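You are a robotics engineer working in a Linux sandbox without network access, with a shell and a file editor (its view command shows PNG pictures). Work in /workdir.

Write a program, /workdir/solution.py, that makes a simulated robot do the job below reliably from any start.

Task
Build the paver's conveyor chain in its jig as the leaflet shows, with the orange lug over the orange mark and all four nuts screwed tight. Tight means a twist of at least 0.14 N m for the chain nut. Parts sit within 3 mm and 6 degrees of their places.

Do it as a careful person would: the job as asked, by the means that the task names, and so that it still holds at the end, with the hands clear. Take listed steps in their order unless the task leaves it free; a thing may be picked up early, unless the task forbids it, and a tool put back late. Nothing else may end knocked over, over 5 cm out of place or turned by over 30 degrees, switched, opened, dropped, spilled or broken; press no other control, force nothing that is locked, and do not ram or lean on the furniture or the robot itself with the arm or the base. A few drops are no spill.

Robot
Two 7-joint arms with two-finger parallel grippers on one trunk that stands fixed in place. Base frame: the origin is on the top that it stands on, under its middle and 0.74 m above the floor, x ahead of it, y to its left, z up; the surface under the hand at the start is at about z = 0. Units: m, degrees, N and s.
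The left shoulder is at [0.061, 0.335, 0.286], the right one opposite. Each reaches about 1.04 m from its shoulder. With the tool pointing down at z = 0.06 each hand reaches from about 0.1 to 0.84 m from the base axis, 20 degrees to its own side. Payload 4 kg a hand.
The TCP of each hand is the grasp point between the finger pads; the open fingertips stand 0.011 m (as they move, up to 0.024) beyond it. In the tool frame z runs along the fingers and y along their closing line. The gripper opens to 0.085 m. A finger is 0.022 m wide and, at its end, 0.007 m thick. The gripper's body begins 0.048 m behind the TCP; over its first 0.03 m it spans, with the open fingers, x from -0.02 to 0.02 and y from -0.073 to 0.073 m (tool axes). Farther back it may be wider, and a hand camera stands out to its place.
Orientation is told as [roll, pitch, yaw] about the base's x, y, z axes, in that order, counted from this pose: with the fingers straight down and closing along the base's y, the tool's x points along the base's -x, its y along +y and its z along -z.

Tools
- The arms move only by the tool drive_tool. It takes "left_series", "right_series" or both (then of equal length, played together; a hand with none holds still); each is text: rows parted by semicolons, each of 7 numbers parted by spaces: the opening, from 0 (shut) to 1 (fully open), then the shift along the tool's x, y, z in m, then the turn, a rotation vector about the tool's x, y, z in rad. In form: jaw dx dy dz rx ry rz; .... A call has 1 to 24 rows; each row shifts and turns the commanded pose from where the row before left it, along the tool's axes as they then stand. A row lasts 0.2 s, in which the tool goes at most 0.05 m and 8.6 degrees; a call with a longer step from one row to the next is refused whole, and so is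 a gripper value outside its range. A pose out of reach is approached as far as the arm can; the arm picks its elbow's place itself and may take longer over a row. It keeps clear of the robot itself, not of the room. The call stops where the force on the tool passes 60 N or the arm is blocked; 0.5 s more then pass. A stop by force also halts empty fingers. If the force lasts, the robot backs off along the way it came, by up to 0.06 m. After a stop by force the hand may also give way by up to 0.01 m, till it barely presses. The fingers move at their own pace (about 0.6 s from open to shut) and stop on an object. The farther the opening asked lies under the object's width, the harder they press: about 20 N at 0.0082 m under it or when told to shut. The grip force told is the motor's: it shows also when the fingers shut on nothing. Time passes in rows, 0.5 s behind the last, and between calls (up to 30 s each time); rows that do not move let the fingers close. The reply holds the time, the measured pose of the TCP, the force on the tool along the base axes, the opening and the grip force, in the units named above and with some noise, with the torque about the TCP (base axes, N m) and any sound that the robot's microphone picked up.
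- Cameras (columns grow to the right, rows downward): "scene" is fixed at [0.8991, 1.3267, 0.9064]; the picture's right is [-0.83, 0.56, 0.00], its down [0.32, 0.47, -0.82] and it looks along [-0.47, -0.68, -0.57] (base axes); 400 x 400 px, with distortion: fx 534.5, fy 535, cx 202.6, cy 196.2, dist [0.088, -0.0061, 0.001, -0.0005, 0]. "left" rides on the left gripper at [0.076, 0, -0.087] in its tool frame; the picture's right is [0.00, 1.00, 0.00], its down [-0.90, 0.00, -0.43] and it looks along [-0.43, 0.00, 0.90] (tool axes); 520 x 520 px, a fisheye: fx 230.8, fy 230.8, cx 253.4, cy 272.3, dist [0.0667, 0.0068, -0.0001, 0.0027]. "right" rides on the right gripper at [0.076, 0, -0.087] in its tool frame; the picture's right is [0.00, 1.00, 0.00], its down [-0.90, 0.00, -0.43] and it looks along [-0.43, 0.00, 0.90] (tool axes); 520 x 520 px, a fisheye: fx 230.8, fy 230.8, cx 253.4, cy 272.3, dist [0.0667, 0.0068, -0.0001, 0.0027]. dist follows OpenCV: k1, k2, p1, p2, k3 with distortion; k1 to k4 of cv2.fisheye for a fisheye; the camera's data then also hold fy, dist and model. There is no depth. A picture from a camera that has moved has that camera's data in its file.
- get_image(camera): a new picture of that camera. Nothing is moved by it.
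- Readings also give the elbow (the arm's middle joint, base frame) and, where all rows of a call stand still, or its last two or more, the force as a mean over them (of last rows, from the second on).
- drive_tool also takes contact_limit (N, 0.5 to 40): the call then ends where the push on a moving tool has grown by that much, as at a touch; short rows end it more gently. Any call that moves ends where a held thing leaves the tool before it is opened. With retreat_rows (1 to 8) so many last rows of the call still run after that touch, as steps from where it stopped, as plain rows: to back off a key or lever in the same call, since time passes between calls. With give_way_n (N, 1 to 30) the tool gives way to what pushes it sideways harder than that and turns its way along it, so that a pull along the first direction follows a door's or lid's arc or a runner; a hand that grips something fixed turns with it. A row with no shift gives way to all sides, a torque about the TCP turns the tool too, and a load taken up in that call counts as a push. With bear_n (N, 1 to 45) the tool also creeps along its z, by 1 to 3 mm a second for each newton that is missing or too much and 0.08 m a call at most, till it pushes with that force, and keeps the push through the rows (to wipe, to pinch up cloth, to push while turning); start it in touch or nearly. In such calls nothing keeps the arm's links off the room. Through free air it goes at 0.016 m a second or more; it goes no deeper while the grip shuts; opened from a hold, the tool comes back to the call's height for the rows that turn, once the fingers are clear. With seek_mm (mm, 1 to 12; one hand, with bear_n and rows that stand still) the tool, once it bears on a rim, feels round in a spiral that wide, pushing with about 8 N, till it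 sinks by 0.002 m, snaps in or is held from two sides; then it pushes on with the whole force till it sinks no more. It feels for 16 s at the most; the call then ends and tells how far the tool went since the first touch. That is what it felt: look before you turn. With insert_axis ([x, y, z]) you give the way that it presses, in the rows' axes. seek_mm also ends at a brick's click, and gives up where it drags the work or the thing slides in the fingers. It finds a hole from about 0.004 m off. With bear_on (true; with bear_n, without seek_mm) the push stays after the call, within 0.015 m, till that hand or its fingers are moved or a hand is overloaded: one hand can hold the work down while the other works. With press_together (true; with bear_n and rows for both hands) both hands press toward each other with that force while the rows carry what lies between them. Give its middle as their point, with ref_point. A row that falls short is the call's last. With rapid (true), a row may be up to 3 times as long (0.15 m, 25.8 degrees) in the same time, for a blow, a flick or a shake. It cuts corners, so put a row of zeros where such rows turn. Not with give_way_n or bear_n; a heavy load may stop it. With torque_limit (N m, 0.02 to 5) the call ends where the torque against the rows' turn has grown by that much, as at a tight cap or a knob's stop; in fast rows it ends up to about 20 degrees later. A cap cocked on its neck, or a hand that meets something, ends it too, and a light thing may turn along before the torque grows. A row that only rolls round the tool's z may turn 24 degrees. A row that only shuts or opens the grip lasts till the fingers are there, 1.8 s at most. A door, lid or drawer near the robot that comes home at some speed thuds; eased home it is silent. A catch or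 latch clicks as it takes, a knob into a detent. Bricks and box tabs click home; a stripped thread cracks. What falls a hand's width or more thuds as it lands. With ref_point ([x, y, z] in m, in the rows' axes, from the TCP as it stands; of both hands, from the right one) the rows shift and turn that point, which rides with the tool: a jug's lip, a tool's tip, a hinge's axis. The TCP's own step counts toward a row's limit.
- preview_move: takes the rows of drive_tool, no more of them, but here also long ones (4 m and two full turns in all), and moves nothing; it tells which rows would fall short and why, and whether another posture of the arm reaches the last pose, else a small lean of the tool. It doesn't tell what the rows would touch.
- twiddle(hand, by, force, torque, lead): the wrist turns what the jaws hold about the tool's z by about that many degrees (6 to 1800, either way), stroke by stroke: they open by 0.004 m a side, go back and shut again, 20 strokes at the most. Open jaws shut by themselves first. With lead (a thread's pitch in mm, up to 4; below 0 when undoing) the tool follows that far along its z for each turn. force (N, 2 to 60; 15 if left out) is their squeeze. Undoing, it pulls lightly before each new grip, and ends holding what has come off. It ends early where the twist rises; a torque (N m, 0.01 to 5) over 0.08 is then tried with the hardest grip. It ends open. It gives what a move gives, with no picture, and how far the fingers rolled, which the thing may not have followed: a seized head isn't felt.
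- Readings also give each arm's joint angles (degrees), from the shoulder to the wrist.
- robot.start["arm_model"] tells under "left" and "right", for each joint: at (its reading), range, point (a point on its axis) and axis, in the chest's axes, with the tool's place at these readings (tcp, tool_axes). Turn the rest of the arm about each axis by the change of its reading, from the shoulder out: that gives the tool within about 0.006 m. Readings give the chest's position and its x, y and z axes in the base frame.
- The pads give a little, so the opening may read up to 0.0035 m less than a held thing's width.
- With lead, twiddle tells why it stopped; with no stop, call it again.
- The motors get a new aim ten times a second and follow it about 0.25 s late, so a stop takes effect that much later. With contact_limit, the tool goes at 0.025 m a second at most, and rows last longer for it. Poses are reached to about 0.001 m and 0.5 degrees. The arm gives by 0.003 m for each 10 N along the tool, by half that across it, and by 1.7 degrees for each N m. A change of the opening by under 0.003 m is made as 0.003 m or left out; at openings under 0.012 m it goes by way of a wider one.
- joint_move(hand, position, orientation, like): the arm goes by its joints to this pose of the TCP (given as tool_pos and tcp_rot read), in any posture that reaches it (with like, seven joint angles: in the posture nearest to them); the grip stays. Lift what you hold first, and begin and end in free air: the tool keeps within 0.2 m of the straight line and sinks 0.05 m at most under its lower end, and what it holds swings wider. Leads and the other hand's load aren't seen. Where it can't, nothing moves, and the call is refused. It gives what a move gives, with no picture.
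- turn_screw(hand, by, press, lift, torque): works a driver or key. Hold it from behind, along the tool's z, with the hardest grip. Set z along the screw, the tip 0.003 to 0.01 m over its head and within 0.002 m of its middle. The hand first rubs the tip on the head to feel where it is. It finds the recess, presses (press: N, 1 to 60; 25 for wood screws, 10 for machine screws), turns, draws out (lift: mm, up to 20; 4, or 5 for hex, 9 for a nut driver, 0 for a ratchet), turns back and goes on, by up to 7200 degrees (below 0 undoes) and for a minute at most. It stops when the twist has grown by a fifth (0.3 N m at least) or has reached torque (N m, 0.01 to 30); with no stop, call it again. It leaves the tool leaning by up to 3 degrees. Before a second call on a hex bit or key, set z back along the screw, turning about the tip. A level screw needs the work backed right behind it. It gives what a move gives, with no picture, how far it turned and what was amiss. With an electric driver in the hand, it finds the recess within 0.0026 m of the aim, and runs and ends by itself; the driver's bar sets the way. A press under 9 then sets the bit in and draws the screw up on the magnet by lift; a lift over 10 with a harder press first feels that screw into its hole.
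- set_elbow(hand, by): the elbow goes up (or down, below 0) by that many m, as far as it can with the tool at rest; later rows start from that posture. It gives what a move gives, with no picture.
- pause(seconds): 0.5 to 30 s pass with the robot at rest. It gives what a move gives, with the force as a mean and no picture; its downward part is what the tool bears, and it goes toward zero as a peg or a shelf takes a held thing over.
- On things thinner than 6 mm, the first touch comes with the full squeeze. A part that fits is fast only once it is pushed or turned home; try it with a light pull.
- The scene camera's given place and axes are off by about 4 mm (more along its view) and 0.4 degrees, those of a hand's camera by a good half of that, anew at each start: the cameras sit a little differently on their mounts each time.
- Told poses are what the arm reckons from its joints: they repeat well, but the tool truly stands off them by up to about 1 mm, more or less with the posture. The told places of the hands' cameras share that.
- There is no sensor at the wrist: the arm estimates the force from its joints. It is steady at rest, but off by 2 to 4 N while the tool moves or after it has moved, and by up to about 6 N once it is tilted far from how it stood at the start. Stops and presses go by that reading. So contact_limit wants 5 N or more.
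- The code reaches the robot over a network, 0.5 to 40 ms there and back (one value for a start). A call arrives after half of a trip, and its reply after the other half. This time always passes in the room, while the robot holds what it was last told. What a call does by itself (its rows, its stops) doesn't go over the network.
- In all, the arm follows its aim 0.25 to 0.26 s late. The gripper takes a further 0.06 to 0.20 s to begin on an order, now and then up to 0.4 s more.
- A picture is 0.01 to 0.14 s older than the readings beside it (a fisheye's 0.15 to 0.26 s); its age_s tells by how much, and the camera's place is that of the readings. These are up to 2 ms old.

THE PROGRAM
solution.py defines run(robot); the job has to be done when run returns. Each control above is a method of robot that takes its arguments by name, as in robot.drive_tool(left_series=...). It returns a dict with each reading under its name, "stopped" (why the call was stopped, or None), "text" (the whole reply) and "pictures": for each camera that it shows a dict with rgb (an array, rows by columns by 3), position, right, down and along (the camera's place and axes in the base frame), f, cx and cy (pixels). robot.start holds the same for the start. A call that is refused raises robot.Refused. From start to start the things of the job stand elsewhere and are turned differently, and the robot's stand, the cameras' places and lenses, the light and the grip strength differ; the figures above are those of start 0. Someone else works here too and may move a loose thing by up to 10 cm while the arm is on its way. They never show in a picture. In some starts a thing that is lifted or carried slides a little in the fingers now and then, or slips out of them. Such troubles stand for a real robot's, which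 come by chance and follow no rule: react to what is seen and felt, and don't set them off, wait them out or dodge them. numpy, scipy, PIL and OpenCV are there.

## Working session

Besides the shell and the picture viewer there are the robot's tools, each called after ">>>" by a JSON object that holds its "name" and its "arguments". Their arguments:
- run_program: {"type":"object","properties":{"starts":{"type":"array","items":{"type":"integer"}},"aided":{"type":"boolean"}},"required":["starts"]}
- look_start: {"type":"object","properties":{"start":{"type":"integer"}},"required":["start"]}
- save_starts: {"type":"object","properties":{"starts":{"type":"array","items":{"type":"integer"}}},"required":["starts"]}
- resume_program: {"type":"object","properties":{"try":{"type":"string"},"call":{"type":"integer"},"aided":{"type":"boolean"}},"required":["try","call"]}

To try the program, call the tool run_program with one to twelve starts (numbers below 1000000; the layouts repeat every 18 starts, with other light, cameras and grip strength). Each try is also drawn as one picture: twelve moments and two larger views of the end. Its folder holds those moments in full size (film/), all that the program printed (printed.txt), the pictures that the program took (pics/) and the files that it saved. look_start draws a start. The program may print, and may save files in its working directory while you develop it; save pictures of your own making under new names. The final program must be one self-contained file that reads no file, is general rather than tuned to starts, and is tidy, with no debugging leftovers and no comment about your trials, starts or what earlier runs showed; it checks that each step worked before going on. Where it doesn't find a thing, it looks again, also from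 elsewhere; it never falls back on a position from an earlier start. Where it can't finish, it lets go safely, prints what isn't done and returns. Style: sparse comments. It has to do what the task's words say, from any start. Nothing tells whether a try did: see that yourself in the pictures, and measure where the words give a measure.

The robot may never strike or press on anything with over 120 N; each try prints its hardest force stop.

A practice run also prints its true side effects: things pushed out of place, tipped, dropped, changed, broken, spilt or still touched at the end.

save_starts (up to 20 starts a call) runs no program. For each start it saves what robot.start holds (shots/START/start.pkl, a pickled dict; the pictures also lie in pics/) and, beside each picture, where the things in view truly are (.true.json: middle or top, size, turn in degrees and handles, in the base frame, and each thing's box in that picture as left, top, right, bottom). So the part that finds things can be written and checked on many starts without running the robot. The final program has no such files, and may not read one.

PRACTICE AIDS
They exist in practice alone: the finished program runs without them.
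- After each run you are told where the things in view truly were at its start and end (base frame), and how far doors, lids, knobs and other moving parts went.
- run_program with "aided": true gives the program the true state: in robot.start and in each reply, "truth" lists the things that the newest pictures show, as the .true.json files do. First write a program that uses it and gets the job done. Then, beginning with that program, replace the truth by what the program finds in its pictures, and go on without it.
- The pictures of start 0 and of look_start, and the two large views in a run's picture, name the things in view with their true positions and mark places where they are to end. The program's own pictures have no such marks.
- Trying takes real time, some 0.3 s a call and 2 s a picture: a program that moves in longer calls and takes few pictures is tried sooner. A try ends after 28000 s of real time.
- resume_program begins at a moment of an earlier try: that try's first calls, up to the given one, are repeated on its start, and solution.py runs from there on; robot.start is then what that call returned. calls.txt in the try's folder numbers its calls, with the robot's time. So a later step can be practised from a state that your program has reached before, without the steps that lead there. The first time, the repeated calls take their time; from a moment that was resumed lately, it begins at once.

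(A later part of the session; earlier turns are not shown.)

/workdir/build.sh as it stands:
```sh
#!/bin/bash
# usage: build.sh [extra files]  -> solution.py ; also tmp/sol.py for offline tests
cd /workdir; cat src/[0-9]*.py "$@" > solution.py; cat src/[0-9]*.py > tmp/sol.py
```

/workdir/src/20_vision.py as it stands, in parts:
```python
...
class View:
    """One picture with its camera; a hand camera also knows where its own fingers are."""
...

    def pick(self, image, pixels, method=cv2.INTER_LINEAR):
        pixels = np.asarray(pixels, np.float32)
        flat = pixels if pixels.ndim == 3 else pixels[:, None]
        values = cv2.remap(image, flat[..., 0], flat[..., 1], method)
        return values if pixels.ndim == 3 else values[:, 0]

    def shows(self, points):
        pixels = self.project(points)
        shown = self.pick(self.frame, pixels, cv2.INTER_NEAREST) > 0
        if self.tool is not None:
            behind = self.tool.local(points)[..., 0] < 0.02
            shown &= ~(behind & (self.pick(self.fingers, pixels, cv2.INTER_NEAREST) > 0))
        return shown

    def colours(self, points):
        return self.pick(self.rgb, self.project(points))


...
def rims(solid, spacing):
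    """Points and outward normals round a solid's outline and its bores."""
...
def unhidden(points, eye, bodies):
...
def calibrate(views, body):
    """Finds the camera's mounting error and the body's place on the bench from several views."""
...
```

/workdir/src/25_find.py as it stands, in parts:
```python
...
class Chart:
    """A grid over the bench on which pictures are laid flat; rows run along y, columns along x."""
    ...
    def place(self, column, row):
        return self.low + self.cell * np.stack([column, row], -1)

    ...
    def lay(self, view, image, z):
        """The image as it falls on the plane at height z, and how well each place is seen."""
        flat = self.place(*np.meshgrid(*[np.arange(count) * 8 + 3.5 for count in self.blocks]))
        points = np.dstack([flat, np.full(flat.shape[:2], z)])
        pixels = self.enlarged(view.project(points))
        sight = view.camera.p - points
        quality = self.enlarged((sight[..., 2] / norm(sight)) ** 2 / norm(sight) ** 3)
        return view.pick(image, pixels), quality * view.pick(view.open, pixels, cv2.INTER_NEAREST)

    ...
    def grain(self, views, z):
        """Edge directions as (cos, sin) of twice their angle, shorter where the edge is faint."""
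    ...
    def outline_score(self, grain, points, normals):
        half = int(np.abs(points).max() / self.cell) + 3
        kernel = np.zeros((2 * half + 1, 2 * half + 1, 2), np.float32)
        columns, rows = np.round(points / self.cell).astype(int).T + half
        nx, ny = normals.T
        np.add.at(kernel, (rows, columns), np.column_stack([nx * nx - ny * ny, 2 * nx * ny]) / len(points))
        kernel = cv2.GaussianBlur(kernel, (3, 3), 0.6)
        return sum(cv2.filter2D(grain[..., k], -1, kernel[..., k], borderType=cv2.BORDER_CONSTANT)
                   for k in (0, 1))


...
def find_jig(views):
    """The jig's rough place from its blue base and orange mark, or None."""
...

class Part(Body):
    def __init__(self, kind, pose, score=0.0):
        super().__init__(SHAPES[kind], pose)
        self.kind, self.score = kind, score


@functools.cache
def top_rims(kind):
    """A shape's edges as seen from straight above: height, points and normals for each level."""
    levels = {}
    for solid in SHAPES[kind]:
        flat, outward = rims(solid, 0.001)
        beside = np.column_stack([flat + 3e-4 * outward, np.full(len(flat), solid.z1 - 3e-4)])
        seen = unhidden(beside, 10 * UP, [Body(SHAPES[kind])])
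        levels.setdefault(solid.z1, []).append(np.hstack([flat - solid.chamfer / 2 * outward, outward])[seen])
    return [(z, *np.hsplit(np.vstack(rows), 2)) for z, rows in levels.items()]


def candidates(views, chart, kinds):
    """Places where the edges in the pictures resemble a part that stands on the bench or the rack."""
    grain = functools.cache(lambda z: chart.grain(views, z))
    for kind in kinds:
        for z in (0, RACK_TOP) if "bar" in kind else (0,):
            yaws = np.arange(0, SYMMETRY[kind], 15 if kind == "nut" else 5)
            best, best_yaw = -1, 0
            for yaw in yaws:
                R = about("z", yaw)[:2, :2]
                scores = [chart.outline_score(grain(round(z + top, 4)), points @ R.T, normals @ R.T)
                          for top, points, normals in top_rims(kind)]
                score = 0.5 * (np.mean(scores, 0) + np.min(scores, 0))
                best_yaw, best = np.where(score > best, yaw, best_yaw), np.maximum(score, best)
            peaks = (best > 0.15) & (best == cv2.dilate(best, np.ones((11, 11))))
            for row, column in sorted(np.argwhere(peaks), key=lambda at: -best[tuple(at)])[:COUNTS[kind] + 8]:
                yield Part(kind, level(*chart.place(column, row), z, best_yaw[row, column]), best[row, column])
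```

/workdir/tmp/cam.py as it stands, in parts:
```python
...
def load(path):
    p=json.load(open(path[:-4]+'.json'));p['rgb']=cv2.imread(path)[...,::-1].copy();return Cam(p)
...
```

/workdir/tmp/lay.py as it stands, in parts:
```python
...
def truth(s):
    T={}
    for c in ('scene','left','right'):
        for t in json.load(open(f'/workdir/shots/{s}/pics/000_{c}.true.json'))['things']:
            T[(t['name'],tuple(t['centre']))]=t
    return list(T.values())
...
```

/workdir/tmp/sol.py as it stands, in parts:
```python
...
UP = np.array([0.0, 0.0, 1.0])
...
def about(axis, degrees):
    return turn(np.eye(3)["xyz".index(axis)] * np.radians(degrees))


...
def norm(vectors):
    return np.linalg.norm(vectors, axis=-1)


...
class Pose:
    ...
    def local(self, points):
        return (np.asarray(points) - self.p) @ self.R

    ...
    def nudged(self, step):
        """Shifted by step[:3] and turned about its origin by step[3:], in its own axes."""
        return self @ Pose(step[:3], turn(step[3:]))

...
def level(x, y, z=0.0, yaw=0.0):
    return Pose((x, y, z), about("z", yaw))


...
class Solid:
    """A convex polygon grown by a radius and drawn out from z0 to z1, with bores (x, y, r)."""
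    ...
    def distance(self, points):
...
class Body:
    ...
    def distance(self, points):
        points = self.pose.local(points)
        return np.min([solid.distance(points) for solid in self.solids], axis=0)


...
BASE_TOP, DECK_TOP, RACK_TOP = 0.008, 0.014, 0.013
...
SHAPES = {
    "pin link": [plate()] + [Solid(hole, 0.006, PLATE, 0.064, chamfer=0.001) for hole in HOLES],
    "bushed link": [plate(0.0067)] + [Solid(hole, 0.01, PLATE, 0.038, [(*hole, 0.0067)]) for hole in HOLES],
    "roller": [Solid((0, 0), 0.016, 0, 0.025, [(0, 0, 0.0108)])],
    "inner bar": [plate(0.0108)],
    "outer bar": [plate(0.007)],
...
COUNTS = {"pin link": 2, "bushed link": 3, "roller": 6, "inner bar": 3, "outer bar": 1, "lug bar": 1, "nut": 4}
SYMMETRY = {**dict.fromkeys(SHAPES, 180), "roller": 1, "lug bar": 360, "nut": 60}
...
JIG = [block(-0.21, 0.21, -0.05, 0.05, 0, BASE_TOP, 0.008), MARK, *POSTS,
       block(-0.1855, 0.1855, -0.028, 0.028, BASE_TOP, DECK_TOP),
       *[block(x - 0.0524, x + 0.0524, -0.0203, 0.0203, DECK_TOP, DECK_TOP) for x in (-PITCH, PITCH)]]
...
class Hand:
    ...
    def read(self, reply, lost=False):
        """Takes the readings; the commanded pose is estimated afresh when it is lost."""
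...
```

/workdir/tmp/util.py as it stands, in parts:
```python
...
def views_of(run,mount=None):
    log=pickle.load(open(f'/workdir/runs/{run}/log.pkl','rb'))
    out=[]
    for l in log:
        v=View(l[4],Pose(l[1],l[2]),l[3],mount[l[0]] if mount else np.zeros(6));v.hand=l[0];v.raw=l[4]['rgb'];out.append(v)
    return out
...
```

>>> {"name": "run_program", "arguments": {"starts": [0,3,5,6,7,8,9,10,11,12,16,17]}}

```text
start 0: the program ran to its end; ended at 68 s after 72 calls; force stops 0; side effects: none; picture: runs/008_start0/film.png
truly, at the start (base frame, m): pin link middle [0.56, 0.402, 0.032], turned 119.0 degrees; pin link middle [0.615, 0.535, 0.032], turned -86.0 degrees; bushed link middle [0.369, 0.089, 0.019], turned 22.0 degrees; inner side bar middle [0.251, 0.291, 0.016], turned -42.0 degrees; bushed link middle [0.27, 0.552, 0.019], turned 42.0 degrees; inner side bar middle [0.184, 0.241, 0.016], turned -45.0 degrees; bushed link middle [0.332, 0.413, 0.019], turned 152.0 degrees; inner side bar middle [0.138, 0.195, 0.016], turned -45.0 degrees; chain roller middle [0.001, 0.213, 0.013], turned 45.0 degrees; chain roller middle [0.129, 0.001, 0.013], turned 19.0 degrees; chain roller middle [0.298, 0.021, 0.013], turned -134.0 degrees; chain roller middle [0.2, -0.187, 0.013], turned 131.0 degrees; chain roller middle [0.201, -0.078, 0.013], turned -173.0 degrees; chain roller middle [0.175, 0.037, 0.013], turned -49.0 degrees; outer side bar middle [0.091, 0.148, 0.016], turned -45.0 degrees; slat lug bar middle [0.037, 0.093, 0.016], turned -45.0 degrees
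truly, at the end (base frame, m): pin link middle [0.56, 0.402, 0.032], turned 119.0 degrees; pin link middle [0.615, 0.535, 0.032], turned -86.0 degrees; bushed link middle [0.369, 0.089, 0.019], turned 22.0 degrees; inner side bar middle [0.251, 0.291, 0.016], turned -42.0 degrees; bushed link middle [0.27, 0.552, 0.019], turned 42.0 degrees; inner side bar middle [0.184, 0.241, 0.016], turned -45.0 degrees; bushed link middle [0.332, 0.413, 0.019], turned 152.0 degrees; inner side bar middle [0.138, 0.195, 0.016], turned -45.0 degrees; chain roller middle [0.001, 0.213, 0.013], turned 45.0 degrees; chain roller middle [0.129, 0.001, 0.013], turned 19.0 degrees; chain roller middle [0.298, 0.021, 0.013], turned -134.0 degrees; chain roller middle [0.2, -0.187, 0.013], turned 131.0 degrees; chain roller middle [0.201, -0.078, 0.013], turned -173.0 degrees; chain roller middle [0.175, 0.037, 0.013], turned -49.0 degrees; outer side bar middle [0.091, 0.148, 0.016], turned -45.0 degrees; slat lug bar middle [0.037, 0.093, 0.016], turned -45.0 degrees

start 3: the program ran to its end; ended at 70 s after 72 calls; force stops 0; side effects: none; picture: runs/008_start3/film.png
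truly, at the start (base frame, m): pin link middle [0.413, 0.624, 0.032], turned 74.0 degrees; pin link middle [0.721, 0.364, 0.032], turned 74.0 degrees; bushed link middle [0.286, 0.383, 0.019], turned -65.0 degrees; inner side bar middle [0.231, 0.288, 0.016], turned -45.0 degrees; bushed link middle [0.566, 0.486, 0.019], turned -114.0 degrees; inner side bar middle [0.197, 0.237, 0.016], turned -46.0 degrees; bushed link middle [0.286, 0.525, 0.019], turned 131.0 degrees; inner side bar middle [0.122, 0.193, 0.016], turned -45.0 degrees; chain roller middle [0.328, 0.052, 0.013], turned -73.0 degrees; chain roller middle [0.273, -0.02, 0.013], turned 22.0 degrees; chain roller middle [0.47, 0.228, 0.013], turned 132.0 degrees; chain roller middle [0.116, -0.038, 0.013], turned -130.0 degrees; chain roller middle [0.249, -0.104, 0.013], turned -95.0 degrees; chain roller middle [0.095, 0.021, 0.013], turned -111.0 degrees; outer side bar middle [0.095, 0.136, 0.016], turned -47.0 degrees; slat lug bar middle [0.037, 0.093, 0.016], turned -45.0 degrees
truly, at the end (base frame, m): pin link middle [0.413, 0.624, 0.032], turned 74.0 degrees; pin link middle [0.721, 0.364, 0.032], turned 74.0 degrees; bushed link middle [0.286, 0.383, 0.019], turned -65.0 degrees; inner side bar middle [0.231, 0.288, 0.016], turned -45.0 degrees; bushed link middle [0.566, 0.486, 0.019], turned -114.0 degrees; inner side bar middle [0.197, 0.237, 0.016], turned -46.0 degrees; bushed link middle [0.286, 0.525, 0.019], turned 131.0 degrees; inner side bar middle [0.122, 0.193, 0.016], turned -45.0 degrees; chain roller middle [0.328, 0.052, 0.013], turned -73.0 degrees; chain roller middle [0.273, -0.02, 0.013], turned 22.0 degrees; chain roller middle [0.47, 0.228, 0.013], turned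 132.0 degrees; chain roller middle [0.116, -0.038, 0.013], turned -130.0 degrees; chain roller middle [0.249, -0.104, 0.013], turned -95.0 degrees; chain roller middle [0.095, 0.021, 0.013], turned -111.0 degrees; outer side bar middle [0.095, 0.136, 0.016], turned -47.0 degrees; slat lug bar middle [0.037, 0.093, 0.016], turned -45.0 degrees

start 5: the program ran to its end; ended at 68 s after 73 calls; force stops 0; side effects: none; picture: runs/008_start5/film.png
truly, at the start (base frame, m): pin link middle [0.295, 0.349, 0.032], turned -61.0 degrees; pin link middle [0.572, 0.463, 0.032], turned 120.0 degrees; bushed link middle [0.426, 0.495, 0.019], turned 53.0 degrees; inner side bar middle [0.231, 0.288, 0.016], turned -45.0 degrees; bushed link middle [0.299, 0.49, 0.019], turned 14.0 degrees; inner side bar middle [0.187, 0.244, 0.016], turned -44.0 degrees; bushed link middle [0.408, 0.661, 0.019], turned 60.0 degrees; inner side bar middle [0.138, 0.195, 0.016], turned -45.0 degrees; chain roller middle [0.262, -0.084, 0.013], turned 6.0 degrees; chain roller middle [0.257, 0.012, 0.013], turned 113.0 degrees; chain roller middle [0.166, -0.074, 0.013], turned 75.0 degrees; chain roller middle [0.321, -0.132, 0.013], turned 3.0 degrees; chain roller middle [0.158, 0.041, 0.013], turned -112.0 degrees; chain roller middle [0.029, 0.235, 0.013], turned -21.0 degrees; outer side bar middle [0.091, 0.148, 0.016], turned -45.0 degrees; slat lug bar middle [0.037, 0.093, 0.016], turned -45.0 degrees
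truly, at the end (base frame, m): pin link middle [0.295, 0.349, 0.032], turned -61.0 degrees; pin link middle [0.572, 0.463, 0.032], turned 120.0 degrees; bushed link middle [0.426, 0.495, 0.019], turned 53.0 degrees; inner side bar middle [0.231, 0.288, 0.016], turned -45.0 degrees; bushed link middle [0.299, 0.49, 0.019], turned 14.0 degrees; inner side bar middle [0.187, 0.244, 0.016], turned -44.0 degrees; bushed link middle [0.408, 0.661, 0.019], turned 60.0 degrees; inner side bar middle [0.138, 0.195, 0.016], turned -45.0 degrees; chain roller middle [0.262, -0.084, 0.013], turned 6.0 degrees; chain roller middle [0.257, 0.012, 0.013], turned 113.0 degrees; chain roller middle [0.166, -0.074, 0.013], turned 75.0 degrees; chain roller middle [0.158, 0.041, 0.013], turned -112.0 degrees; chain roller middle [0.029, 0.235, 0.013], turned -21.0 degrees; outer side bar middle [0.091, 0.148, 0.016], turned -45.0 degrees; slat lug bar middle [0.037, 0.093, 0.016], turned -45.0 degrees; chain nut middle [0.527, 0.279, 0.005], turned -10.0 degrees

start 6: the program ran to its end; ended at 68 s after 72 calls; force stops 0; side effects: none; picture: runs/008_start6/film.png
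truly, at the start (base frame, m): pin link middle [0.471, 0.487, 0.032], turned 124.0 degrees; pin link middle [0.572, 0.548, 0.032], turned 179.0 degrees; bushed link middle [0.34, 0.422, 0.019], turned 19.0 degrees; inner side bar middle [0.231, 0.288, 0.016], turned -45.0 degrees; bushed link middle [0.208, 0.443, 0.019], turned -144.0 degrees; inner side bar middle [0.194, 0.233, 0.016], turned -46.0 degrees; bushed link middle [0.378, 0.58, 0.019], turned -77.0 degrees; inner side bar middle [0.138, 0.194, 0.016], turned -45.0 degrees; chain roller middle [0.429, 0.171, 0.013], turned 155.0 degrees; chain roller middle [0.3, 0.02, 0.013], turned -12.0 degrees; chain roller middle [0.22, -0.142, 0.013], turned -131.0 degrees; chain roller middle [-0.069, 0.152, 0.013], turned 119.0 degrees; chain roller middle [0.186, 0.01, 0.013], turned -13.0 degrees; chain roller middle [0.403, 0.119, 0.013], turned -134.0 degrees; outer side bar middle [0.091, 0.148, 0.016], turned -45.0 degrees; slat lug bar middle [0.037, 0.093, 0.016], turned -45.0 degrees
truly, at the end (base frame, m): pin link middle [0.471, 0.487, 0.032], turned 124.0 degrees; pin link middle [0.572, 0.548, 0.032], turned 179.0 degrees; bushed link middle [0.34, 0.422, 0.019], turned 19.0 degrees; inner side bar middle [0.231, 0.288, 0.016], turned -45.0 degrees; bushed link middle [0.208, 0.443, 0.019], turned -144.0 degrees; inner side bar middle [0.194, 0.233, 0.016], turned -46.0 degrees; bushed link middle [0.378, 0.58, 0.019], turned -77.0 degrees; inner side bar middle [0.138, 0.194, 0.016], turned -45.0 degrees; chain roller middle [0.429, 0.171, 0.013], turned 155.0 degrees; chain roller middle [0.3, 0.02, 0.013], turned -12.0 degrees; chain roller middle [0.22, -0.142, 0.013], turned -131.0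 degrees; chain roller middle [-0.069, 0.152, 0.013], turned 119.0 degrees; chain roller middle [0.186, 0.01, 0.013], turned -13.0 degrees; chain roller middle [0.403, 0.119, 0.013], turned -134.0 degrees; outer side bar middle [0.091, 0.148, 0.016], turned -45.0 degrees; slat lug bar middle [0.037, 0.093, 0.016], turned -45.0 degrees

start 7: the program ran to its end; ended at 68 s after 72 calls; force stops 0; side effects: none; picture: runs/008_start7/film.png
truly, at the start (base frame, m): pin link middle [0.364, 0.583, 0.032], turned 71.0 degrees; pin link middle [0.616, 0.519, 0.032], turned -33.0 degrees; bushed link middle [0.252, 0.401, 0.019], turned 117.0 degrees; inner side bar middle [0.246, 0.301, 0.016], turned -46.0 degrees; bushed link middle [0.379, 0.437, 0.019], turned -41.0 degrees; inner side bar middle [0.184, 0.241, 0.016], turned -45.0 degrees; bushed link middle [0.569, 0.372, 0.019], turned -53.0 degrees; inner side bar middle [0.138, 0.195, 0.016], turned -45.0 degrees; chain roller middle [0.344, 0.311, 0.013], turned -80.0 degrees; chain roller middle [0.028, -0.084, 0.013], turned 53.0 degrees; chain roller middle [0.318, 0.071, 0.013], turned -16.0 degrees; chain roller middle [0.314, -0.114, 0.013], turned 12.0 degrees; chain roller middle [0.243, -0.02, 0.013], turned -127.0 degrees; chain roller middle [0.389, 0.127, 0.013], turned -93.0 degrees; outer side bar middle [0.091, 0.148, 0.016], turned -45.0 degrees; slat lug bar middle [0.037, 0.093, 0.016], turned -45.0 degrees
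truly, at the end (base frame, m): pin link middle [0.364, 0.583, 0.032], turned 71.0 degrees; pin link middle [0.616, 0.519, 0.032], turned -33.0 degrees; bushed link middle [0.252, 0.401, 0.019], turned 117.0 degrees; inner side bar middle [0.246, 0.301, 0.016], turned -46.0 degrees; bushed link middle [0.379, 0.437, 0.019], turned -41.0 degrees; inner side bar middle [0.184, 0.241, 0.016], turned -45.0 degrees; bushed link middle [0.569, 0.372, 0.019], turned -53.0 degrees; inner side bar middle [0.138, 0.195, 0.016], turned -45.0 degrees; chain roller middle [0.344, 0.311, 0.013], turned -80.0 degrees; chain roller middle [0.028, -0.084, 0.013], turned 53.0 degrees; chain roller middle [0.318, 0.071, 0.013], turned -16.0 degrees; chain roller middle [0.314, -0.114, 0.013], turned 12.0 degrees; chain roller middle [0.243, -0.02, 0.013], turned -127.0 degrees; chain roller middle [0.389, 0.127, 0.013], turned -93.0 degrees; outer side bar middle [0.091, 0.148, 0.016], turned -45.0 degrees; slat lug bar middle [0.037, 0.093, 0.016], turned -45.0 degrees

start 8: the program ran to its end; ended at 69 s after 73 calls; force stops 0; side effects: none; picture: runs/008_start8/film.png
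truly, at the start (base frame, m): pin link middle [0.568, 0.323, 0.032], turned -128.0 degrees; pin link middle [0.526, 0.504, 0.032], turned -54.0 degrees; bushed link middle [0.421, 0.609, 0.019], turned -78.0 degrees; inner side bar middle [0.231, 0.288, 0.016], turned -45.0 degrees; bushed link middle [0.317, 0.348, 0.019], turned 46.0 degrees; inner side bar middle [0.175, 0.234, 0.016], turned -45.0 degrees; bushed link middle [0.244, 0.513, 0.019], turned 42.0 degrees; inner side bar middle [0.138, 0.195, 0.016], turned -45.0 degrees; chain roller middle [0.152, 0.356, 0.013], turned 96.0 degrees; chain roller middle [0.292, 0.002, 0.013], turned -106.0 degrees; chain roller middle [0.169, -0.083, 0.013], turned 112.0 degrees; chain roller middle [0.167, 0.025, 0.013], turned 110.0 degrees; chain roller middle [0.375, -0.127, 0.013], turned -138.0 degrees; chain roller middle [0.093, -0.009, 0.013], turned 47.0 degrees; outer side bar middle [0.107, 0.148, 0.016], turned -44.0 degrees; slat lug bar middle [0.037, 0.093, 0.016], turned -45.0 degrees
truly, at the end (base frame, m): pin link middle [0.568, 0.323, 0.032], turned -128.0 degrees; pin link middle [0.526, 0.504, 0.032], turned -54.0 degrees; bushed link middle [0.421, 0.609, 0.019], turned -78.0 degrees; inner side bar middle [0.231, 0.288, 0.016], turned -45.0 degrees; bushed link middle [0.317, 0.348, 0.019], turned 46.0 degrees; inner side bar middle [0.175, 0.234, 0.016], turned -45.0 degrees; bushed link middle [0.244, 0.513, 0.019], turned 42.0 degrees; inner side bar middle [0.138, 0.195, 0.016], turned -45.0 degrees; chain roller middle [0.152, 0.356, 0.013], turned 96.0 degrees; chain roller middle [0.292, 0.002, 0.013], turned -106.0 degrees; chain roller middle [0.169, -0.083, 0.013], turned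 112.0 degrees; chain roller middle [0.167, 0.025, 0.013], turned 110.0 degrees; chain roller middle [0.375, -0.127, 0.013], turned -138.0 degrees; chain roller middle [0.093, -0.009, 0.013], turned 47.0 degrees; outer side bar middle [0.107, 0.148, 0.016], turned -44.0 degrees; slat lug bar middle [0.037, 0.093, 0.016], turned -45.0 degrees

start 9: the program ran to its end; ended at 68 s after 70 calls; force stops 0; side effects: none; picture: runs/008_start9/film.png
truly, at the start (base frame, m): pin link middle [0.359, 0.593, 0.032], turned -148.0 degrees; pin link middle [0.629, 0.584, 0.032], turned 69.0 degrees; bushed link middle [0.29, 0.414, 0.019], turned -109.0 degrees; inner side bar middle [0.219, 0.292, 0.016], turned -46.0 degrees; bushed link middle [0.71, 0.397, 0.019], turned 83.0 degrees; inner side bar middle [0.184, 0.241, 0.016], turned -45.0 degrees; bushed link middle [0.408, 0.455, 0.019], turned -36.0 degrees; inner side bar middle [0.138, 0.195, 0.016], turned -45.0 degrees; chain roller middle [0.184, 0.452, 0.013], turned 154.0 degrees; chain roller middle [0.18, 0.009, 0.013], turned 175.0 degrees; chain roller middle [0.166, -0.085, 0.013], turned -18.0 degrees; chain roller middle [0.08, -0.097, 0.013], turned -1.0 degrees; chain roller middle [0.283, -0.049, 0.013], turned 168.0 degrees; chain roller middle [0.355, -0.18, 0.013], turned 125.0 degrees; outer side bar middle [0.094, 0.152, 0.016], turned -44.0 degrees; slat lug bar middle [0.037, 0.093, 0.016], turned -45.0 degrees
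truly, at the end (base frame, m): pin link middle [0.359, 0.593, 0.032], turned -148.0 degrees; pin link middle [0.629, 0.584, 0.032], turned 69.0 degrees; bushed link middle [0.29, 0.414, 0.019], turned -109.0 degrees; inner side bar middle [0.219, 0.292, 0.016], turned -46.0 degrees; bushed link middle [0.71, 0.397, 0.019], turned 83.0 degrees; inner side bar middle [0.184, 0.241, 0.016], turned -45.0 degrees; bushed link middle [0.408, 0.455, 0.019], turned -36.0 degrees; inner side bar middle [0.138, 0.195, 0.016], turned -45.0 degrees; chain roller middle [0.184, 0.452, 0.013], turned 154.0 degrees; chain roller middle [0.18, 0.009, 0.013], turned 175.0 degrees; chain roller middle [0.166, -0.085, 0.013], turned -18.0 degrees; chain roller middle [0.08, -0.097, 0.013], turned -1.0 degrees; chain roller middle [0.283, -0.049, 0.013], turned 168.0 degrees; chain roller middle [0.355, -0.18, 0.013], turned 125.0 degrees; outer side bar middle [0.094, 0.152, 0.016], turned -44.0 degrees; slat lug bar middle [0.037, 0.093, 0.016], turned -45.0 degrees

start 10: the program ran to its end; ended at 71 s after 72 calls; force stops 0; side effects: none; picture: runs/008_start10/film.png
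truly, at the start (base frame, m): pin link middle [0.573, 0.576, 0.032], turned -98.0 degrees; pin link middle [0.607, 0.437, 0.032], turned -99.0 degrees; bushed link middle [0.253, 0.471, 0.019], turned -122.0 degrees; inner side bar middle [0.225, 0.283, 0.016], turned -44.0 degrees; bushed link middle [0.326, 0.402, 0.019], turned -104.0 degrees; inner side bar middle [0.184, 0.241, 0.016], turned -45.0 degrees; bushed link middle [0.433, 0.492, 0.019], turned -34.0 degrees; inner side bar middle [0.138, 0.195, 0.016], turned -45.0 degrees; chain roller middle [0.209, -0.05, 0.013], turned -104.0 degrees; chain roller middle [0.319, 0.053, 0.013], turned 37.0 degrees; chain roller middle [0.049, 0.228, 0.013], turned -50.0 degrees; chain roller middle [0.162, 0.04, 0.013], turned 43.0 degrees; chain roller middle [0.276, -0.083, 0.013], turned 132.0 degrees; chain roller middle [0.084, -0.082, 0.013], turned -36.0 degrees; outer side bar middle [0.091, 0.148, 0.016], turned -45.0 degrees; slat lug bar middle [0.036, 0.094, 0.016], turned -47.0 degrees
truly, at the end (base frame, m): pin link middle [0.573, 0.576, 0.032], turned -98.0 degrees; pin link middle [0.607, 0.437, 0.032], turned -99.0 degrees; bushed link middle [0.253, 0.471, 0.019], turned -122.0 degrees; inner side bar middle [0.225, 0.283, 0.016], turned -44.0 degrees; bushed link middle [0.326, 0.402, 0.019], turned -104.0 degrees; inner side bar middle [0.184, 0.241, 0.016], turned -45.0 degrees; bushed link middle [0.433, 0.492, 0.019], turned -34.0 degrees; inner side bar middle [0.138, 0.195, 0.016], turned -45.0 degrees; chain roller middle [0.209, -0.05, 0.013], turned -104.0 degrees; chain roller middle [0.319, 0.053, 0.013], turned 37.0 degrees; chain roller middle [0.049, 0.228, 0.013], turned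 -50.0 degrees; chain roller middle [0.162, 0.04, 0.013], turned 43.0 degrees; chain roller middle [0.276, -0.083, 0.013], turned 132.0 degrees; chain roller middle [0.084, -0.082, 0.013], turned -36.0 degrees; outer side bar middle [0.091, 0.148, 0.016], turned -45.0 degrees; slat lug bar middle [0.036, 0.094, 0.016], turned -47.0 degrees

start 11: the program ran to its end; ended at 67 s after 71 calls; force stops 0; side effects: none; picture: runs/008_start11/film.png
truly, at the start (base frame, m): pin link middle [0.483, 0.563, 0.032], turned -44.0 degrees; pin link middle [0.276, 0.466, 0.032], turned -140.0 degrees; bushed link middle [0.656, 0.314, 0.019], turned 86.0 degrees; inner side bar middle [0.231, 0.288, 0.016], turned -45.0 degrees; bushed link middle [0.303, 0.362, 0.019], turned -67.0 degrees; inner side bar middle [0.184, 0.241, 0.016], turned -45.0 degrees; bushed link middle [0.589, 0.595, 0.019], turned -176.0 degrees; inner side bar middle [0.138, 0.195, 0.016], turned -45.0 degrees; chain roller middle [0.377, 0.109, 0.013], turned -106.0 degrees; chain roller middle [0.241, -0.099, 0.013], turned -46.0 degrees; chain roller middle [0.129, -0.074, 0.013], turned -131.0 degrees; chain roller middle [0.213, -0.038, 0.013], turned 36.0 degrees; chain roller middle [0.471, 0.173, 0.013], turned 75.0 degrees; chain roller middle [0.287, -0.019, 0.013], turned -138.0 degrees; outer side bar middle [0.091, 0.148, 0.016], turned -45.0 degrees; slat lug bar middle [0.037, 0.093, 0.016], turned -45.0 degrees
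truly, at the end (base frame, m): pin link middle [0.483, 0.563, 0.032], turned -44.0 degrees; pin link middle [0.276, 0.466, 0.032], turned -140.0 degrees; bushed link middle [0.656, 0.314, 0.019], turned 86.0 degrees; inner side bar middle [0.231, 0.288, 0.016], turned -45.0 degrees; bushed link middle [0.303, 0.362, 0.019], turned -67.0 degrees; inner side bar middle [0.184, 0.241, 0.016], turned -45.0 degrees; bushed link middle [0.589, 0.595, 0.019], turned -176.0 degrees; inner side bar middle [0.138, 0.195, 0.016], turned -45.0 degrees; chain roller middle [0.377, 0.109, 0.013], turned -106.0 degrees; chain roller middle [0.241, -0.099, 0.013], turned -46.0 degrees; chain roller middle [0.129, -0.074, 0.013], turned -131.0 degrees; chain roller middle [0.213, -0.038, 0.013], turned 36.0 degrees; chain roller middle [0.471, 0.173, 0.013], turned 75.0 degrees; chain roller middle [0.287, -0.019, 0.013], turned -138.0 degrees; outer side bar middle [0.091, 0.148, 0.016], turned -45.0 degrees; slat lug bar middle [0.037, 0.093, 0.016], turned -45.0 degrees

start 12: the program ran to its end; ended at 66 s after 71 calls; force stops 0; side effects: none; picture: runs/008_start12/film.png
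truly, at the start (base frame, m): pin link middle [0.543, 0.458, 0.032], turned 68.0 degrees; pin link middle [0.448, 0.666, 0.032], turned -126.0 degrees; bushed link middle [0.21, 0.427, 0.019], turned 18.0 degrees; inner side bar middle [0.231, 0.288, 0.016], turned -45.0 degrees; bushed link middle [0.479, 0.562, 0.019], turned 87.0 degrees; inner side bar middle [0.185, 0.241, 0.016], turned -45.0 degrees; bushed link middle [0.685, 0.317, 0.019], turned 44.0 degrees; inner side bar middle [0.131, 0.188, 0.016], turned -45.0 degrees; chain roller middle [0.326, 0.036, 0.013], turned 164.0 degrees; chain roller middle [0.202, -0.073, 0.013], turned -111.0 degrees; chain roller middle [0.417, 0.172, 0.013], turned -136.0 degrees; chain roller middle [0.257, -0.215, 0.013], turned -11.0 degrees; chain roller middle [0.408, 0.1, 0.013], turned -122.0 degrees; chain roller middle [0.063, -0.054, 0.013], turned 113.0 degrees; outer side bar middle [0.093, 0.15, 0.016], turned -45.0 degrees; slat lug bar middle [0.037, 0.093, 0.016], turned -45.0 degrees
truly, at the end (base frame, m): pin link middle [0.543, 0.458, 0.032], turned 68.0 degrees; pin link middle [0.448, 0.666, 0.032], turned -126.0 degrees; bushed link middle [0.21, 0.427, 0.019], turned 18.0 degrees; inner side bar middle [0.231, 0.288, 0.016], turned -45.0 degrees; bushed link middle [0.479, 0.562, 0.019], turned 87.0 degrees; inner side bar middle [0.185, 0.241, 0.016], turned -45.0 degrees; bushed link middle [0.685, 0.317, 0.019], turned 44.0 degrees; inner side bar middle [0.131, 0.188, 0.016], turned -45.0 degrees; chain roller middle [0.326, 0.036, 0.013], turned 164.0 degrees; chain roller middle [0.202, -0.073, 0.013], turned -111.0 degrees; chain roller middle [0.417, 0.172, 0.013], turned -136.0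 degrees; chain roller middle [0.257, -0.215, 0.013], turned -11.0 degrees; chain roller middle [0.408, 0.1, 0.013], turned -122.0 degrees; chain roller middle [0.063, -0.054, 0.013], turned 113.0 degrees; outer side bar middle [0.093, 0.15, 0.016], turned -45.0 degrees; slat lug bar middle [0.037, 0.093, 0.016], turned -45.0 degrees

start 16: the program ran to its end; ended at 69 s after 72 calls; force stops 0; side effects: none; picture: runs/008_start16/film.png
truly, at the start (base frame, m): pin link middle [0.636, 0.368, 0.032], turned 1.0 degrees; pin link middle [0.512, 0.544, 0.032], turned -51.0 degrees; bushed link middle [0.342, 0.482, 0.019], turned -118.0 degrees; inner side bar middle [0.235, 0.307, 0.016], turned -48.0 degrees; bushed link middle [0.313, 0.362, 0.019], turned 137.0 degrees; inner side bar middle [0.202, 0.242, 0.016], turned -45.0 degrees; bushed link middle [0.471, 0.442, 0.019], turned 152.0 degrees; inner side bar middle [0.138, 0.177, 0.016], turned -46.0 degrees; chain roller middle [0.173, -0.028, 0.013], turned 22.0 degrees; chain roller middle [0.054, -0.119, 0.013], turned -117.0 degrees; chain roller middle [0.393, 0.087, 0.013], turned -80.0 degrees; chain roller middle [0.121, 0.018, 0.013], turned 16.0 degrees; chain roller middle [0.3, 0.02, 0.013], turned -127.0 degrees; chain roller middle [0.212, -0.153, 0.013], turned -40.0 degrees; outer side bar middle [0.088, 0.144, 0.016], turned -43.0 degrees; slat lug bar middle [0.037, 0.093, 0.016], turned -45.0 degrees
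truly, at the end (base frame, m): pin link middle [0.636, 0.368, 0.032], turned 1.0 degrees; pin link middle [0.512, 0.544, 0.032], turned -51.0 degrees; bushed link middle [0.342, 0.482, 0.019], turned -118.0 degrees; inner side bar middle [0.235, 0.307, 0.016], turned -48.0 degrees; bushed link middle [0.313, 0.362, 0.019], turned 137.0 degrees; inner side bar middle [0.202, 0.242, 0.016], turned -45.0 degrees; bushed link middle [0.471, 0.442, 0.019], turned 152.0 degrees; inner side bar middle [0.138, 0.177, 0.016], turned -46.0 degrees; chain roller middle [0.173, -0.028, 0.013], turned 22.0 degrees; chain roller middle [0.054, -0.119, 0.013], turned -117.0 degrees; chain roller middle [0.393, 0.087, 0.013], turned -80.0 degrees; chain roller middle [0.121, 0.018, 0.013], turned 16.0 degrees; chain roller middle [0.3, 0.02, 0.013], turned -127.0 degrees; chain roller middle [0.212, -0.153, 0.013], turned -40.0 degrees; outer side bar middle [0.088, 0.144, 0.016], turned -43.0 degrees; slat lug bar middle [0.037, 0.093, 0.016], turned -45.0 degrees

start 17: the program ran to its end; ended at 68 s after 73 calls; force stops 0; side effects: none; picture: runs/008_start17/film.png
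truly, at the start (base frame, m): pin link middle [0.462, 0.44, 0.032], turned -173.0 degrees; pin link middle [0.684, 0.449, 0.032], turned -60.0 degrees; bushed link middle [0.26, 0.479, 0.019], turned 130.0 degrees; inner side bar middle [0.231, 0.288, 0.016], turned -45.0 degrees; bushed link middle [0.333, 0.379, 0.019], turned -157.0 degrees; inner side bar middle [0.185, 0.241, 0.016], turned -45.0 degrees; bushed link middle [0.187, 0.41, 0.019], turned 17.0 degrees; inner side bar middle [0.138, 0.194, 0.016], turned -45.0 degrees; chain roller middle [0.206, -0.083, 0.013], turned -21.0 degrees; chain roller middle [0.141, -0.028, 0.013], turned 148.0 degrees; chain roller middle [0.355, -0.098, 0.013], turned -16.0 degrees; chain roller middle [0.127, -0.145, 0.013], turned -174.0 degrees; chain roller middle [0.46, 0.167, 0.013], turned -46.0 degrees; chain roller middle [0.01, 0.232, 0.013], turned -119.0 degrees; outer side bar middle [0.091, 0.148, 0.016], turned -45.0 degrees; slat lug bar middle [0.037, 0.093, 0.016], turned -45.0 degrees
truly, at the end (base frame, m): pin link middle [0.462, 0.44, 0.032], turned -173.0 degrees; pin link middle [0.684, 0.449, 0.032], turned -60.0 degrees; bushed link middle [0.26, 0.479, 0.019], turned 130.0 degrees; inner side bar middle [0.231, 0.288, 0.016], turned -45.0 degrees; bushed link middle [0.333, 0.379, 0.019], turned -157.0 degrees; inner side bar middle [0.185, 0.241, 0.016], turned -45.0 degrees; bushed link middle [0.187, 0.41, 0.019], turned 17.0 degrees; inner side bar middle [0.138, 0.194, 0.016], turned -45.0 degrees; chain roller middle [0.206, -0.083, 0.013], turned -21.0 degrees; chain roller middle [0.141, -0.028, 0.013], turned 148.0 degrees; chain roller middle [0.127, -0.145, 0.013], turned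 -174.0 degrees; chain roller middle [0.46, 0.167, 0.013], turned -46.0 degrees; chain roller middle [0.01, 0.232, 0.013], turned -119.0 degrees; outer side bar middle [0.091, 0.148, 0.016], turned -45.0 degrees; slat lug bar middle [0.037, 0.093, 0.016], turned -45.0 degrees; chain nut middle [0.329, 0.512, 0.005], turned -33.0 degrees
```

```bash
cd /workdir && python - <<'E'
s=open('src/25_find.py').read()
i=s.index('\n\nclass Part(Body)')
s=s[:i]+'''

class Part(Body):
    def __init__(self, kind, pose, score=0.0):
        super().__init__(SHAPES[kind], pose)
        self.kind, self.score = kind, score


@functools.cache
def features(kind):
    """A shape's edges from straight above, in groups of height, points and normals."""
    groups = {}
    for solid in SHAPES[kind]:
        flat, outward = rims(solid, 0.001)
        beside = np.column_stack([flat + 3e-4 * outward, np.full(len(flat), solid.z1 - 3e-4)])
        seen = unhidden(beside, 10 * UP, [Body(SHAPES[kind])])
        in_bore = Solid(solid.corners, solid.radius, -1, 1).distance(beside) < 0
        for bore in (False, True):
            rows = np.hstack([flat - solid.chamfer / 2 * outward, outward])[seen & (in_bore == bore)]
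            if len(rows) and not (bore and kind == "bushed link" and solid.z0 == 0):
                groups.setdefault((solid.z1, bore), []).append(rows)
    return [(z, *np.hsplit(np.vstack(rows), 2)) for (z, _), rows in groups.items()]


class Search:
    """Looks for parts that stand level in a piece of the bench."""

    def __init__(self, views, low, high):
        self.views, self.chart = views, Chart(low, high, 0.00125)
        self.grain = functools.cache(lambda z: cv2.GaussianBlur(self.chart.grain(views, z), (3, 3), 0.6))
        self.seeds = functools.cache(self.seeds)

    def seeds(self, kind, z):
        """Places where the outline of this kind may stand at height z."""
        top, points, normals = features(kind)[0]
        best, best_yaw = -1, 0
        for yaw in range(0, SYMMETRY[kind], 20 if kind == "nut" else 6):
            R = about("z", yaw)[:2, :2]
            score = self.chart.outline_score(self.grain(round(z + top, 4)), points @ R.T, normals @ R.T)
            best_yaw, best = np.where(score > best, yaw, best_yaw), np.maximum(score, best)
        peaks = np.argwhere((best > 0.25) & (best == cv2.dilate(best, np.ones((11, 11)))))
        return [level(*self.chart.place(column, row), z, best_yaw[row, column])
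                for row, column in sorted(peaks, key=lambda at: -best[tuple(at)])[:40]]

    def likeness(self, kind, pose):
        scores = []
        for top, points, normals in features(kind):
            cells = (points @ pose.R[:2, :2].T + pose.p[:2] - self.chart.low) / self.chart.cell
            nx, ny = pose.R[:2, :2] @ normals.T
            cos, sin = View.pick(self.grain(round(pose.p[2] + top, 4)), cells).T
            scores.append(np.mean(cos * (nx * nx - ny * ny) + sin * 2 * nx * ny))
        return 0.5 * (np.mean(scores) + np.min(scores))

    def candidates(self, kind, z):
        found = []
        for seed in self.seeds(kind if kind in ("roller", "nut") else "outer bar", z):
            poses = [seed, seed @ level(0, 0, 0, 180)]
            for size in (1, 0.5):
                steps = size * np.diag([0.0015, 0.0015, 0, 0, 0, 0.04])[[0, 1, 5]]
                for step in steps:
                    pose = max(poses, key=lambda pose: self.likeness(kind, pose))
                    poses = [pose, pose.nudged(step), pose.nudged(-step)]
            found.append(max((Part(kind, pose, self.likeness(kind, pose)) for pose in poses),
                             key=lambda part: part.score))
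        return found
'''
s=s.replace("        kernel = cv2.GaussianBlur(kernel, (3, 3), 0.6)\n","")
s=s.replace("view.pick(","View.pick(")
open('src/25_find.py','w').write(s)
s=open('src/20_vision.py').read()
s=s.replace("    def pick(self, image,","    @staticmethod\n    def pick(image,")
open('src/20_vision.py','w').write(s)
E
./build.sh; cd tmp; cat > t2.py <<'E'
from util import *
from lay import truth
import glob
NAME={'pin link':'pin link','bushed link':'bushed link','roller':'chain roller','inner bar':'inner side bar','outer bar':'outer side bar','lug bar':'slat lug bar'}
def colour(V,c):
    pts={'nut':[(.008*np.cos(a),.008*np.sin(a),.011) for a in np.arange(12)*np.pi/6],'roller':[(.0135*np.cos(a),.0135*np.sin(a),.025) for a in np.arange(12)*np.pi/6]}.get(c.kind,[(x,y,.006) for x in(-.012,0,.012) for y in(-.012,0,.012)])
    P=c.pose(pts);vs=sorted([v for v in V if v.shows(P).all()],key=lambda v:norm(v.camera.p-c.pose.p))[:3]
    return np.median([np.mean(v.colours(P),0) for v in vs],0) if vs else np.zeros(3)
res={}
for d in sorted(glob.glob('/workdir/runs/00[78]_*')):
    run=d.split('/')[-1]
    V=views_of(run)
    J=find_jig(V[:4])
    m,J,s=calibrate(V[:4],Body(JIG,J))
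    for v in V[:11]:v.camera=v.told.nudged(m)
    t=time.time()
    S=Search(V[:11],(-.15,-.35),(.85,.8))
    T=truth(int(run.split('start')[1])%18)
    rows=[]
    for k in SHAPES:
        for z in (0,RACK_TOP) if 'bar' in k else (0,):
            for c in S.candidates(k,z):
                dd=[norm(np.array(t['centre'][:2])-c.pose.p[:2]) for t in T];i=np.argmin(dd)
                rows.append((k,z,c.score,c.pose.p,c.pose.yaw,T[i]['name'],dd[i],colour(V[:11],c)))
    res[run]=(m,J.p,J.yaw,rows);print(run,m*1e3,J.p*1e3,round(J.yaw,2),round(s,2),round(time.time()-t,1))
pickle.dump(res,open('res.pkl','wb'))
E
python t2.py
```

```text
007_start1 [-0.12  2.09  0.47 -1.65  2.72  1.35] [349.08 215.52   0.  ] 44.95 0.85 8.2
007_start13 [ 0.21  0.85  2.01 -3.43 -3.25  1.36] [349.85 216.73   0.  ] 44.76 0.79 8.2
007_start4 [-0.8   1.72  1.33  3.19  0.44 -1.01] [351.23 214.83   0.  ] 45.05 0.84 7.9
008_start0 [ 4.32 -0.35  3.78 -0.09  2.75  1.05] [349.51 216.53   0.  ] 45.07 0.87 8.5
008_start10 [-0.5  -1.7  -0.02  0.75 -2.44 -2.83] [350.62 215.34   0.  ] 45.05 0.88 7.9
008_start11 [ 0.57  0.66 -0.72  1.76  3.46  8.85] [350.96 215.5   -0.  ] 44.76 0.89 8.0
008_start12 [ 1.36 -1.43  0.44  0.78  5.08  1.29] [349.13 215.81  -0.  ] 44.98 0.78 8.3
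008_start16 [ 1.33 -2.44 -1.19 -2.15  0.52 -2.22] [349.88 217.19  -0.  ] 45.09 0.84 8.7
008_start17 [-1.02 -0.88 -0.8  -1.63  2.14 -5.2 ] [349.6  216.62  -0.  ] 45.49 0.88 8.0
008_start3 [-0.09 -0.9  -0.55  1.9   0.75  2.36] [349.94 217.32  -0.  ] 45.17 0.83 7.8
008_start5 [ 2.45 -0.86 -0.03 -1.14 -3.14 -1.12] [349.19 217.59   0.  ] 44.9 0.9 8.6
008_start6 [ 0.46 -0.76 -0.95 -1.43  4.24 -0.78] [351.16 215.27   0.  ] 45.33 0.86 8.3
008_start7 [ 2.75 -1.85  4.43 -0.45  2.09 -0.58] [351.29 215.17   0.  ] 45.14 0.84 8.1
008_start8 [-1.84 -0.26  0.33  3.67  0.56  1.62] [350.82 214.52   0.  ] 44.81 0.87 8.1
008_start9 [ 1.82  0.    4.97 -4.02 -3.04  5.21] [351.14 215.04   0.  ] 44.68 0.76 7.9
```

```bash
cd /workdir/tmp; cat > t3.py <<'E'
from util import *
NAME={'pin link':'pin link','bushed link':'bushed link','roller':'chain roller','inner bar':'inner side bar','outer bar':'outer side bar','lug bar':'slat lug bar'}
res=pickle.load(open('res.pkl','rb'))
for k in SHAPES:
    T=[];F=[]
    for run,(m,p,y,rows) in res.items():
        J=level(*p,y);n=0
        for r in rows:
            if r[0]!=k:continue
            on=r[6]<(.013 if k=='lug bar' or 'lug' in r[5] else .003)
            if k=='nut':
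                c=r[7];good=r[2]>.4 and c[2]<.55*c[0] and c[1]>.72*c[0] and r[6]>.025
            else: good=on and r[5]==NAME[k] and (r[1]>0)==('bar' in k) and (k!='lug bar' or r[2]>.55)
            if good:T.append((r[2],*r[7],*(r[7]/r[7][0])[1:]));n+=1
            elif r[6]>.055 and np.min([s.distance(J.local(r[3])) for s in JIG])>.005: F.append((round(float(r[2]),2),r[1],np.round(r[3][:2],2).tolist(),np.round(r[7].astype(float),2).tolist(),run[9:]))
            elif on and k in('pin link','bushed link'):F.append((round(float(r[2]),2),r[5]))
        if n!=COUNTS[k]:print('  count',run,k,n)
    T=np.array(T);print(k,'true min',T.min(0),'max',T.max(0));print('   false',sorted(F,key=lambda f:-f[0])[:5])
E
python t3.py
```

```text
pin link true min [0.35 0.42 0.41 0.42 0.94 0.93] max [0.57 0.75 0.76 0.75 1.15 1.26]
   false [(0.32, 'bushed link'), (0.3, 'bushed link'), (0.3, 'bushed link'), (0.29, 'bushed link'), (0.28, 'bushed link')]
  count 007_start4 bushed link 2
  count 008_start16 bushed link 2
  count 008_start7 bushed link 2
  count 008_start9 bushed link 2
bushed link true min [0.4  0.89 0.89 0.84 0.94 0.87] max [0.6  2.1  2.06 2.07 1.12 1.2 ]
   false [(0.21, 0, [0.34, 0.3], [0.99, 0.9, 0.75], '0'), (0.21, 'slat lug bar'), (0.21, 'slat lug bar'), (0.2, 'slat lug bar'), (0.2, 'slat lug bar')]
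  count 007_start4 roller 4
  count 008_start0 roller 5
  count 008_start3 roller 5
  count 008_start5 roller 5
  count 008_start6 roller 5
  count 008_start8 roller 4
  count 008_start9 roller 5
roller true min [0.37 0.68 0.72 0.73 0.93 0.85] max [0.8  2.18 2.03 1.86 1.17 1.27]
   false [(0.34, 0, [0.71, -0.21], [1.19, 1.31, 1.41], '1'), (0.33, 0, [0.7, -0.21], [1.21, 1.32, 1.43], '1'), (0.32, 0, [0.66, 0.12], [1.81, 1.88, 1.94], '9'), (0.31, 0, [0.66, 0.08], [0.97, 1.08, 1.12], '4'), (0.31, 0, [0.62, 0.06], [1.12, 1.2, 1.26], '5')]
  count 007_start4 inner bar 0
  count 008_start7 inner bar 2
  count 008_start8 inner bar 2
inner bar true min [0.57 1.13 1.14 1.11 0.95 0.88] max [0.72 1.59 1.57 1.69 1.13 1.2 ]
   false [(0.23, 0, [0.39, 0.35], [1.03, 0.88, 0.67], '1'), (0.23, 0, [0.34, 0.3], [1.04, 0.91, 0.72], '1'), (0.23, 0, [0.35, 0.31], [1.01, 0.94, 0.76], '6'), (0.22, 0, [0.39, 0.36], [1.03, 0.92, 0.73], '0'), (0.22, 0, [0.34, 0.3], [0.99, 0.9, 0.75], '0')]
outer bar true min [0.35 0.46 0.51 0.58 1.05 1.15] max [0.5  0.57 0.61 0.69 1.17 1.35]
   false [(0.23, 0, [0.39, 0.35], [1.03, 0.88, 0.67], '1'), (0.23, 0, [0.34, 0.3], [1.04, 0.91, 0.71], '1'), (0.23, 0.013, [0.44, 0.03], [1.46, 1.24, 1.17], '13'), (0.23, 0, [0.39, 0.36], [1.0, 0.91, 0.72], '6'), (0.23, 0, [0.35, 0.31], [1.01, 0.94, 0.76], '6')]
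lug bar true min [0.63 1.65 0.9  0.54 0.52 0.31] max [0.76 1.89 1.02 0.68 0.59 0.4 ]
   false [(0.19, 0.013, [0.57, 0.06], [1.69, 1.73, 1.76], '3'), (0.19, 0, [0.39, 0.36], [1.0, 0.91, 0.72], '6'), (0.19, 0, [0.35, 0.31], [1.01, 0.94, 0.76], '6'), (0.18, 0, [0.39, 0.35], [1.03, 0.88, 0.67], '1'), (0.18, 0, [0.34, 0.3], [1.04, 0.91, 0.71], '1')]
  count 007_start1 nut 0
  count 007_start13 nut 3
  count 007_start4 nut 1
  count 008_start0 nut 0
  count 008_start10 nut 0
  count 008_start12 nut 3
  count 008_start17 nut 2
  count 008_start3 nut 3
  count 008_start6 nut 1
  count 008_start7 nut 0
  count 008_start8 nut 2
  count 008_start9 nut 0
nut true min [0.52 0.85 0.74 0.41 0.82 0.44] max [0.7  2.09 1.9  1.12 0.92 0.54]
   false [(0.73, 0, [0.44, 0.19], [2.04, 2.01, 1.29], '0'), (0.73, 0, [0.44, 0.18], [2.05, 1.86, 1.16], '7'), (0.72, 0, [0.72, 0.32], [1.46, 1.31, 0.82], '7'), (0.69, 0, [0.52, 0.24], [1.87, 1.74, 1.07], '0'), (0.69, 0, [0.43, 0.13], [1.6, 1.57, 0.99], '10')]
```

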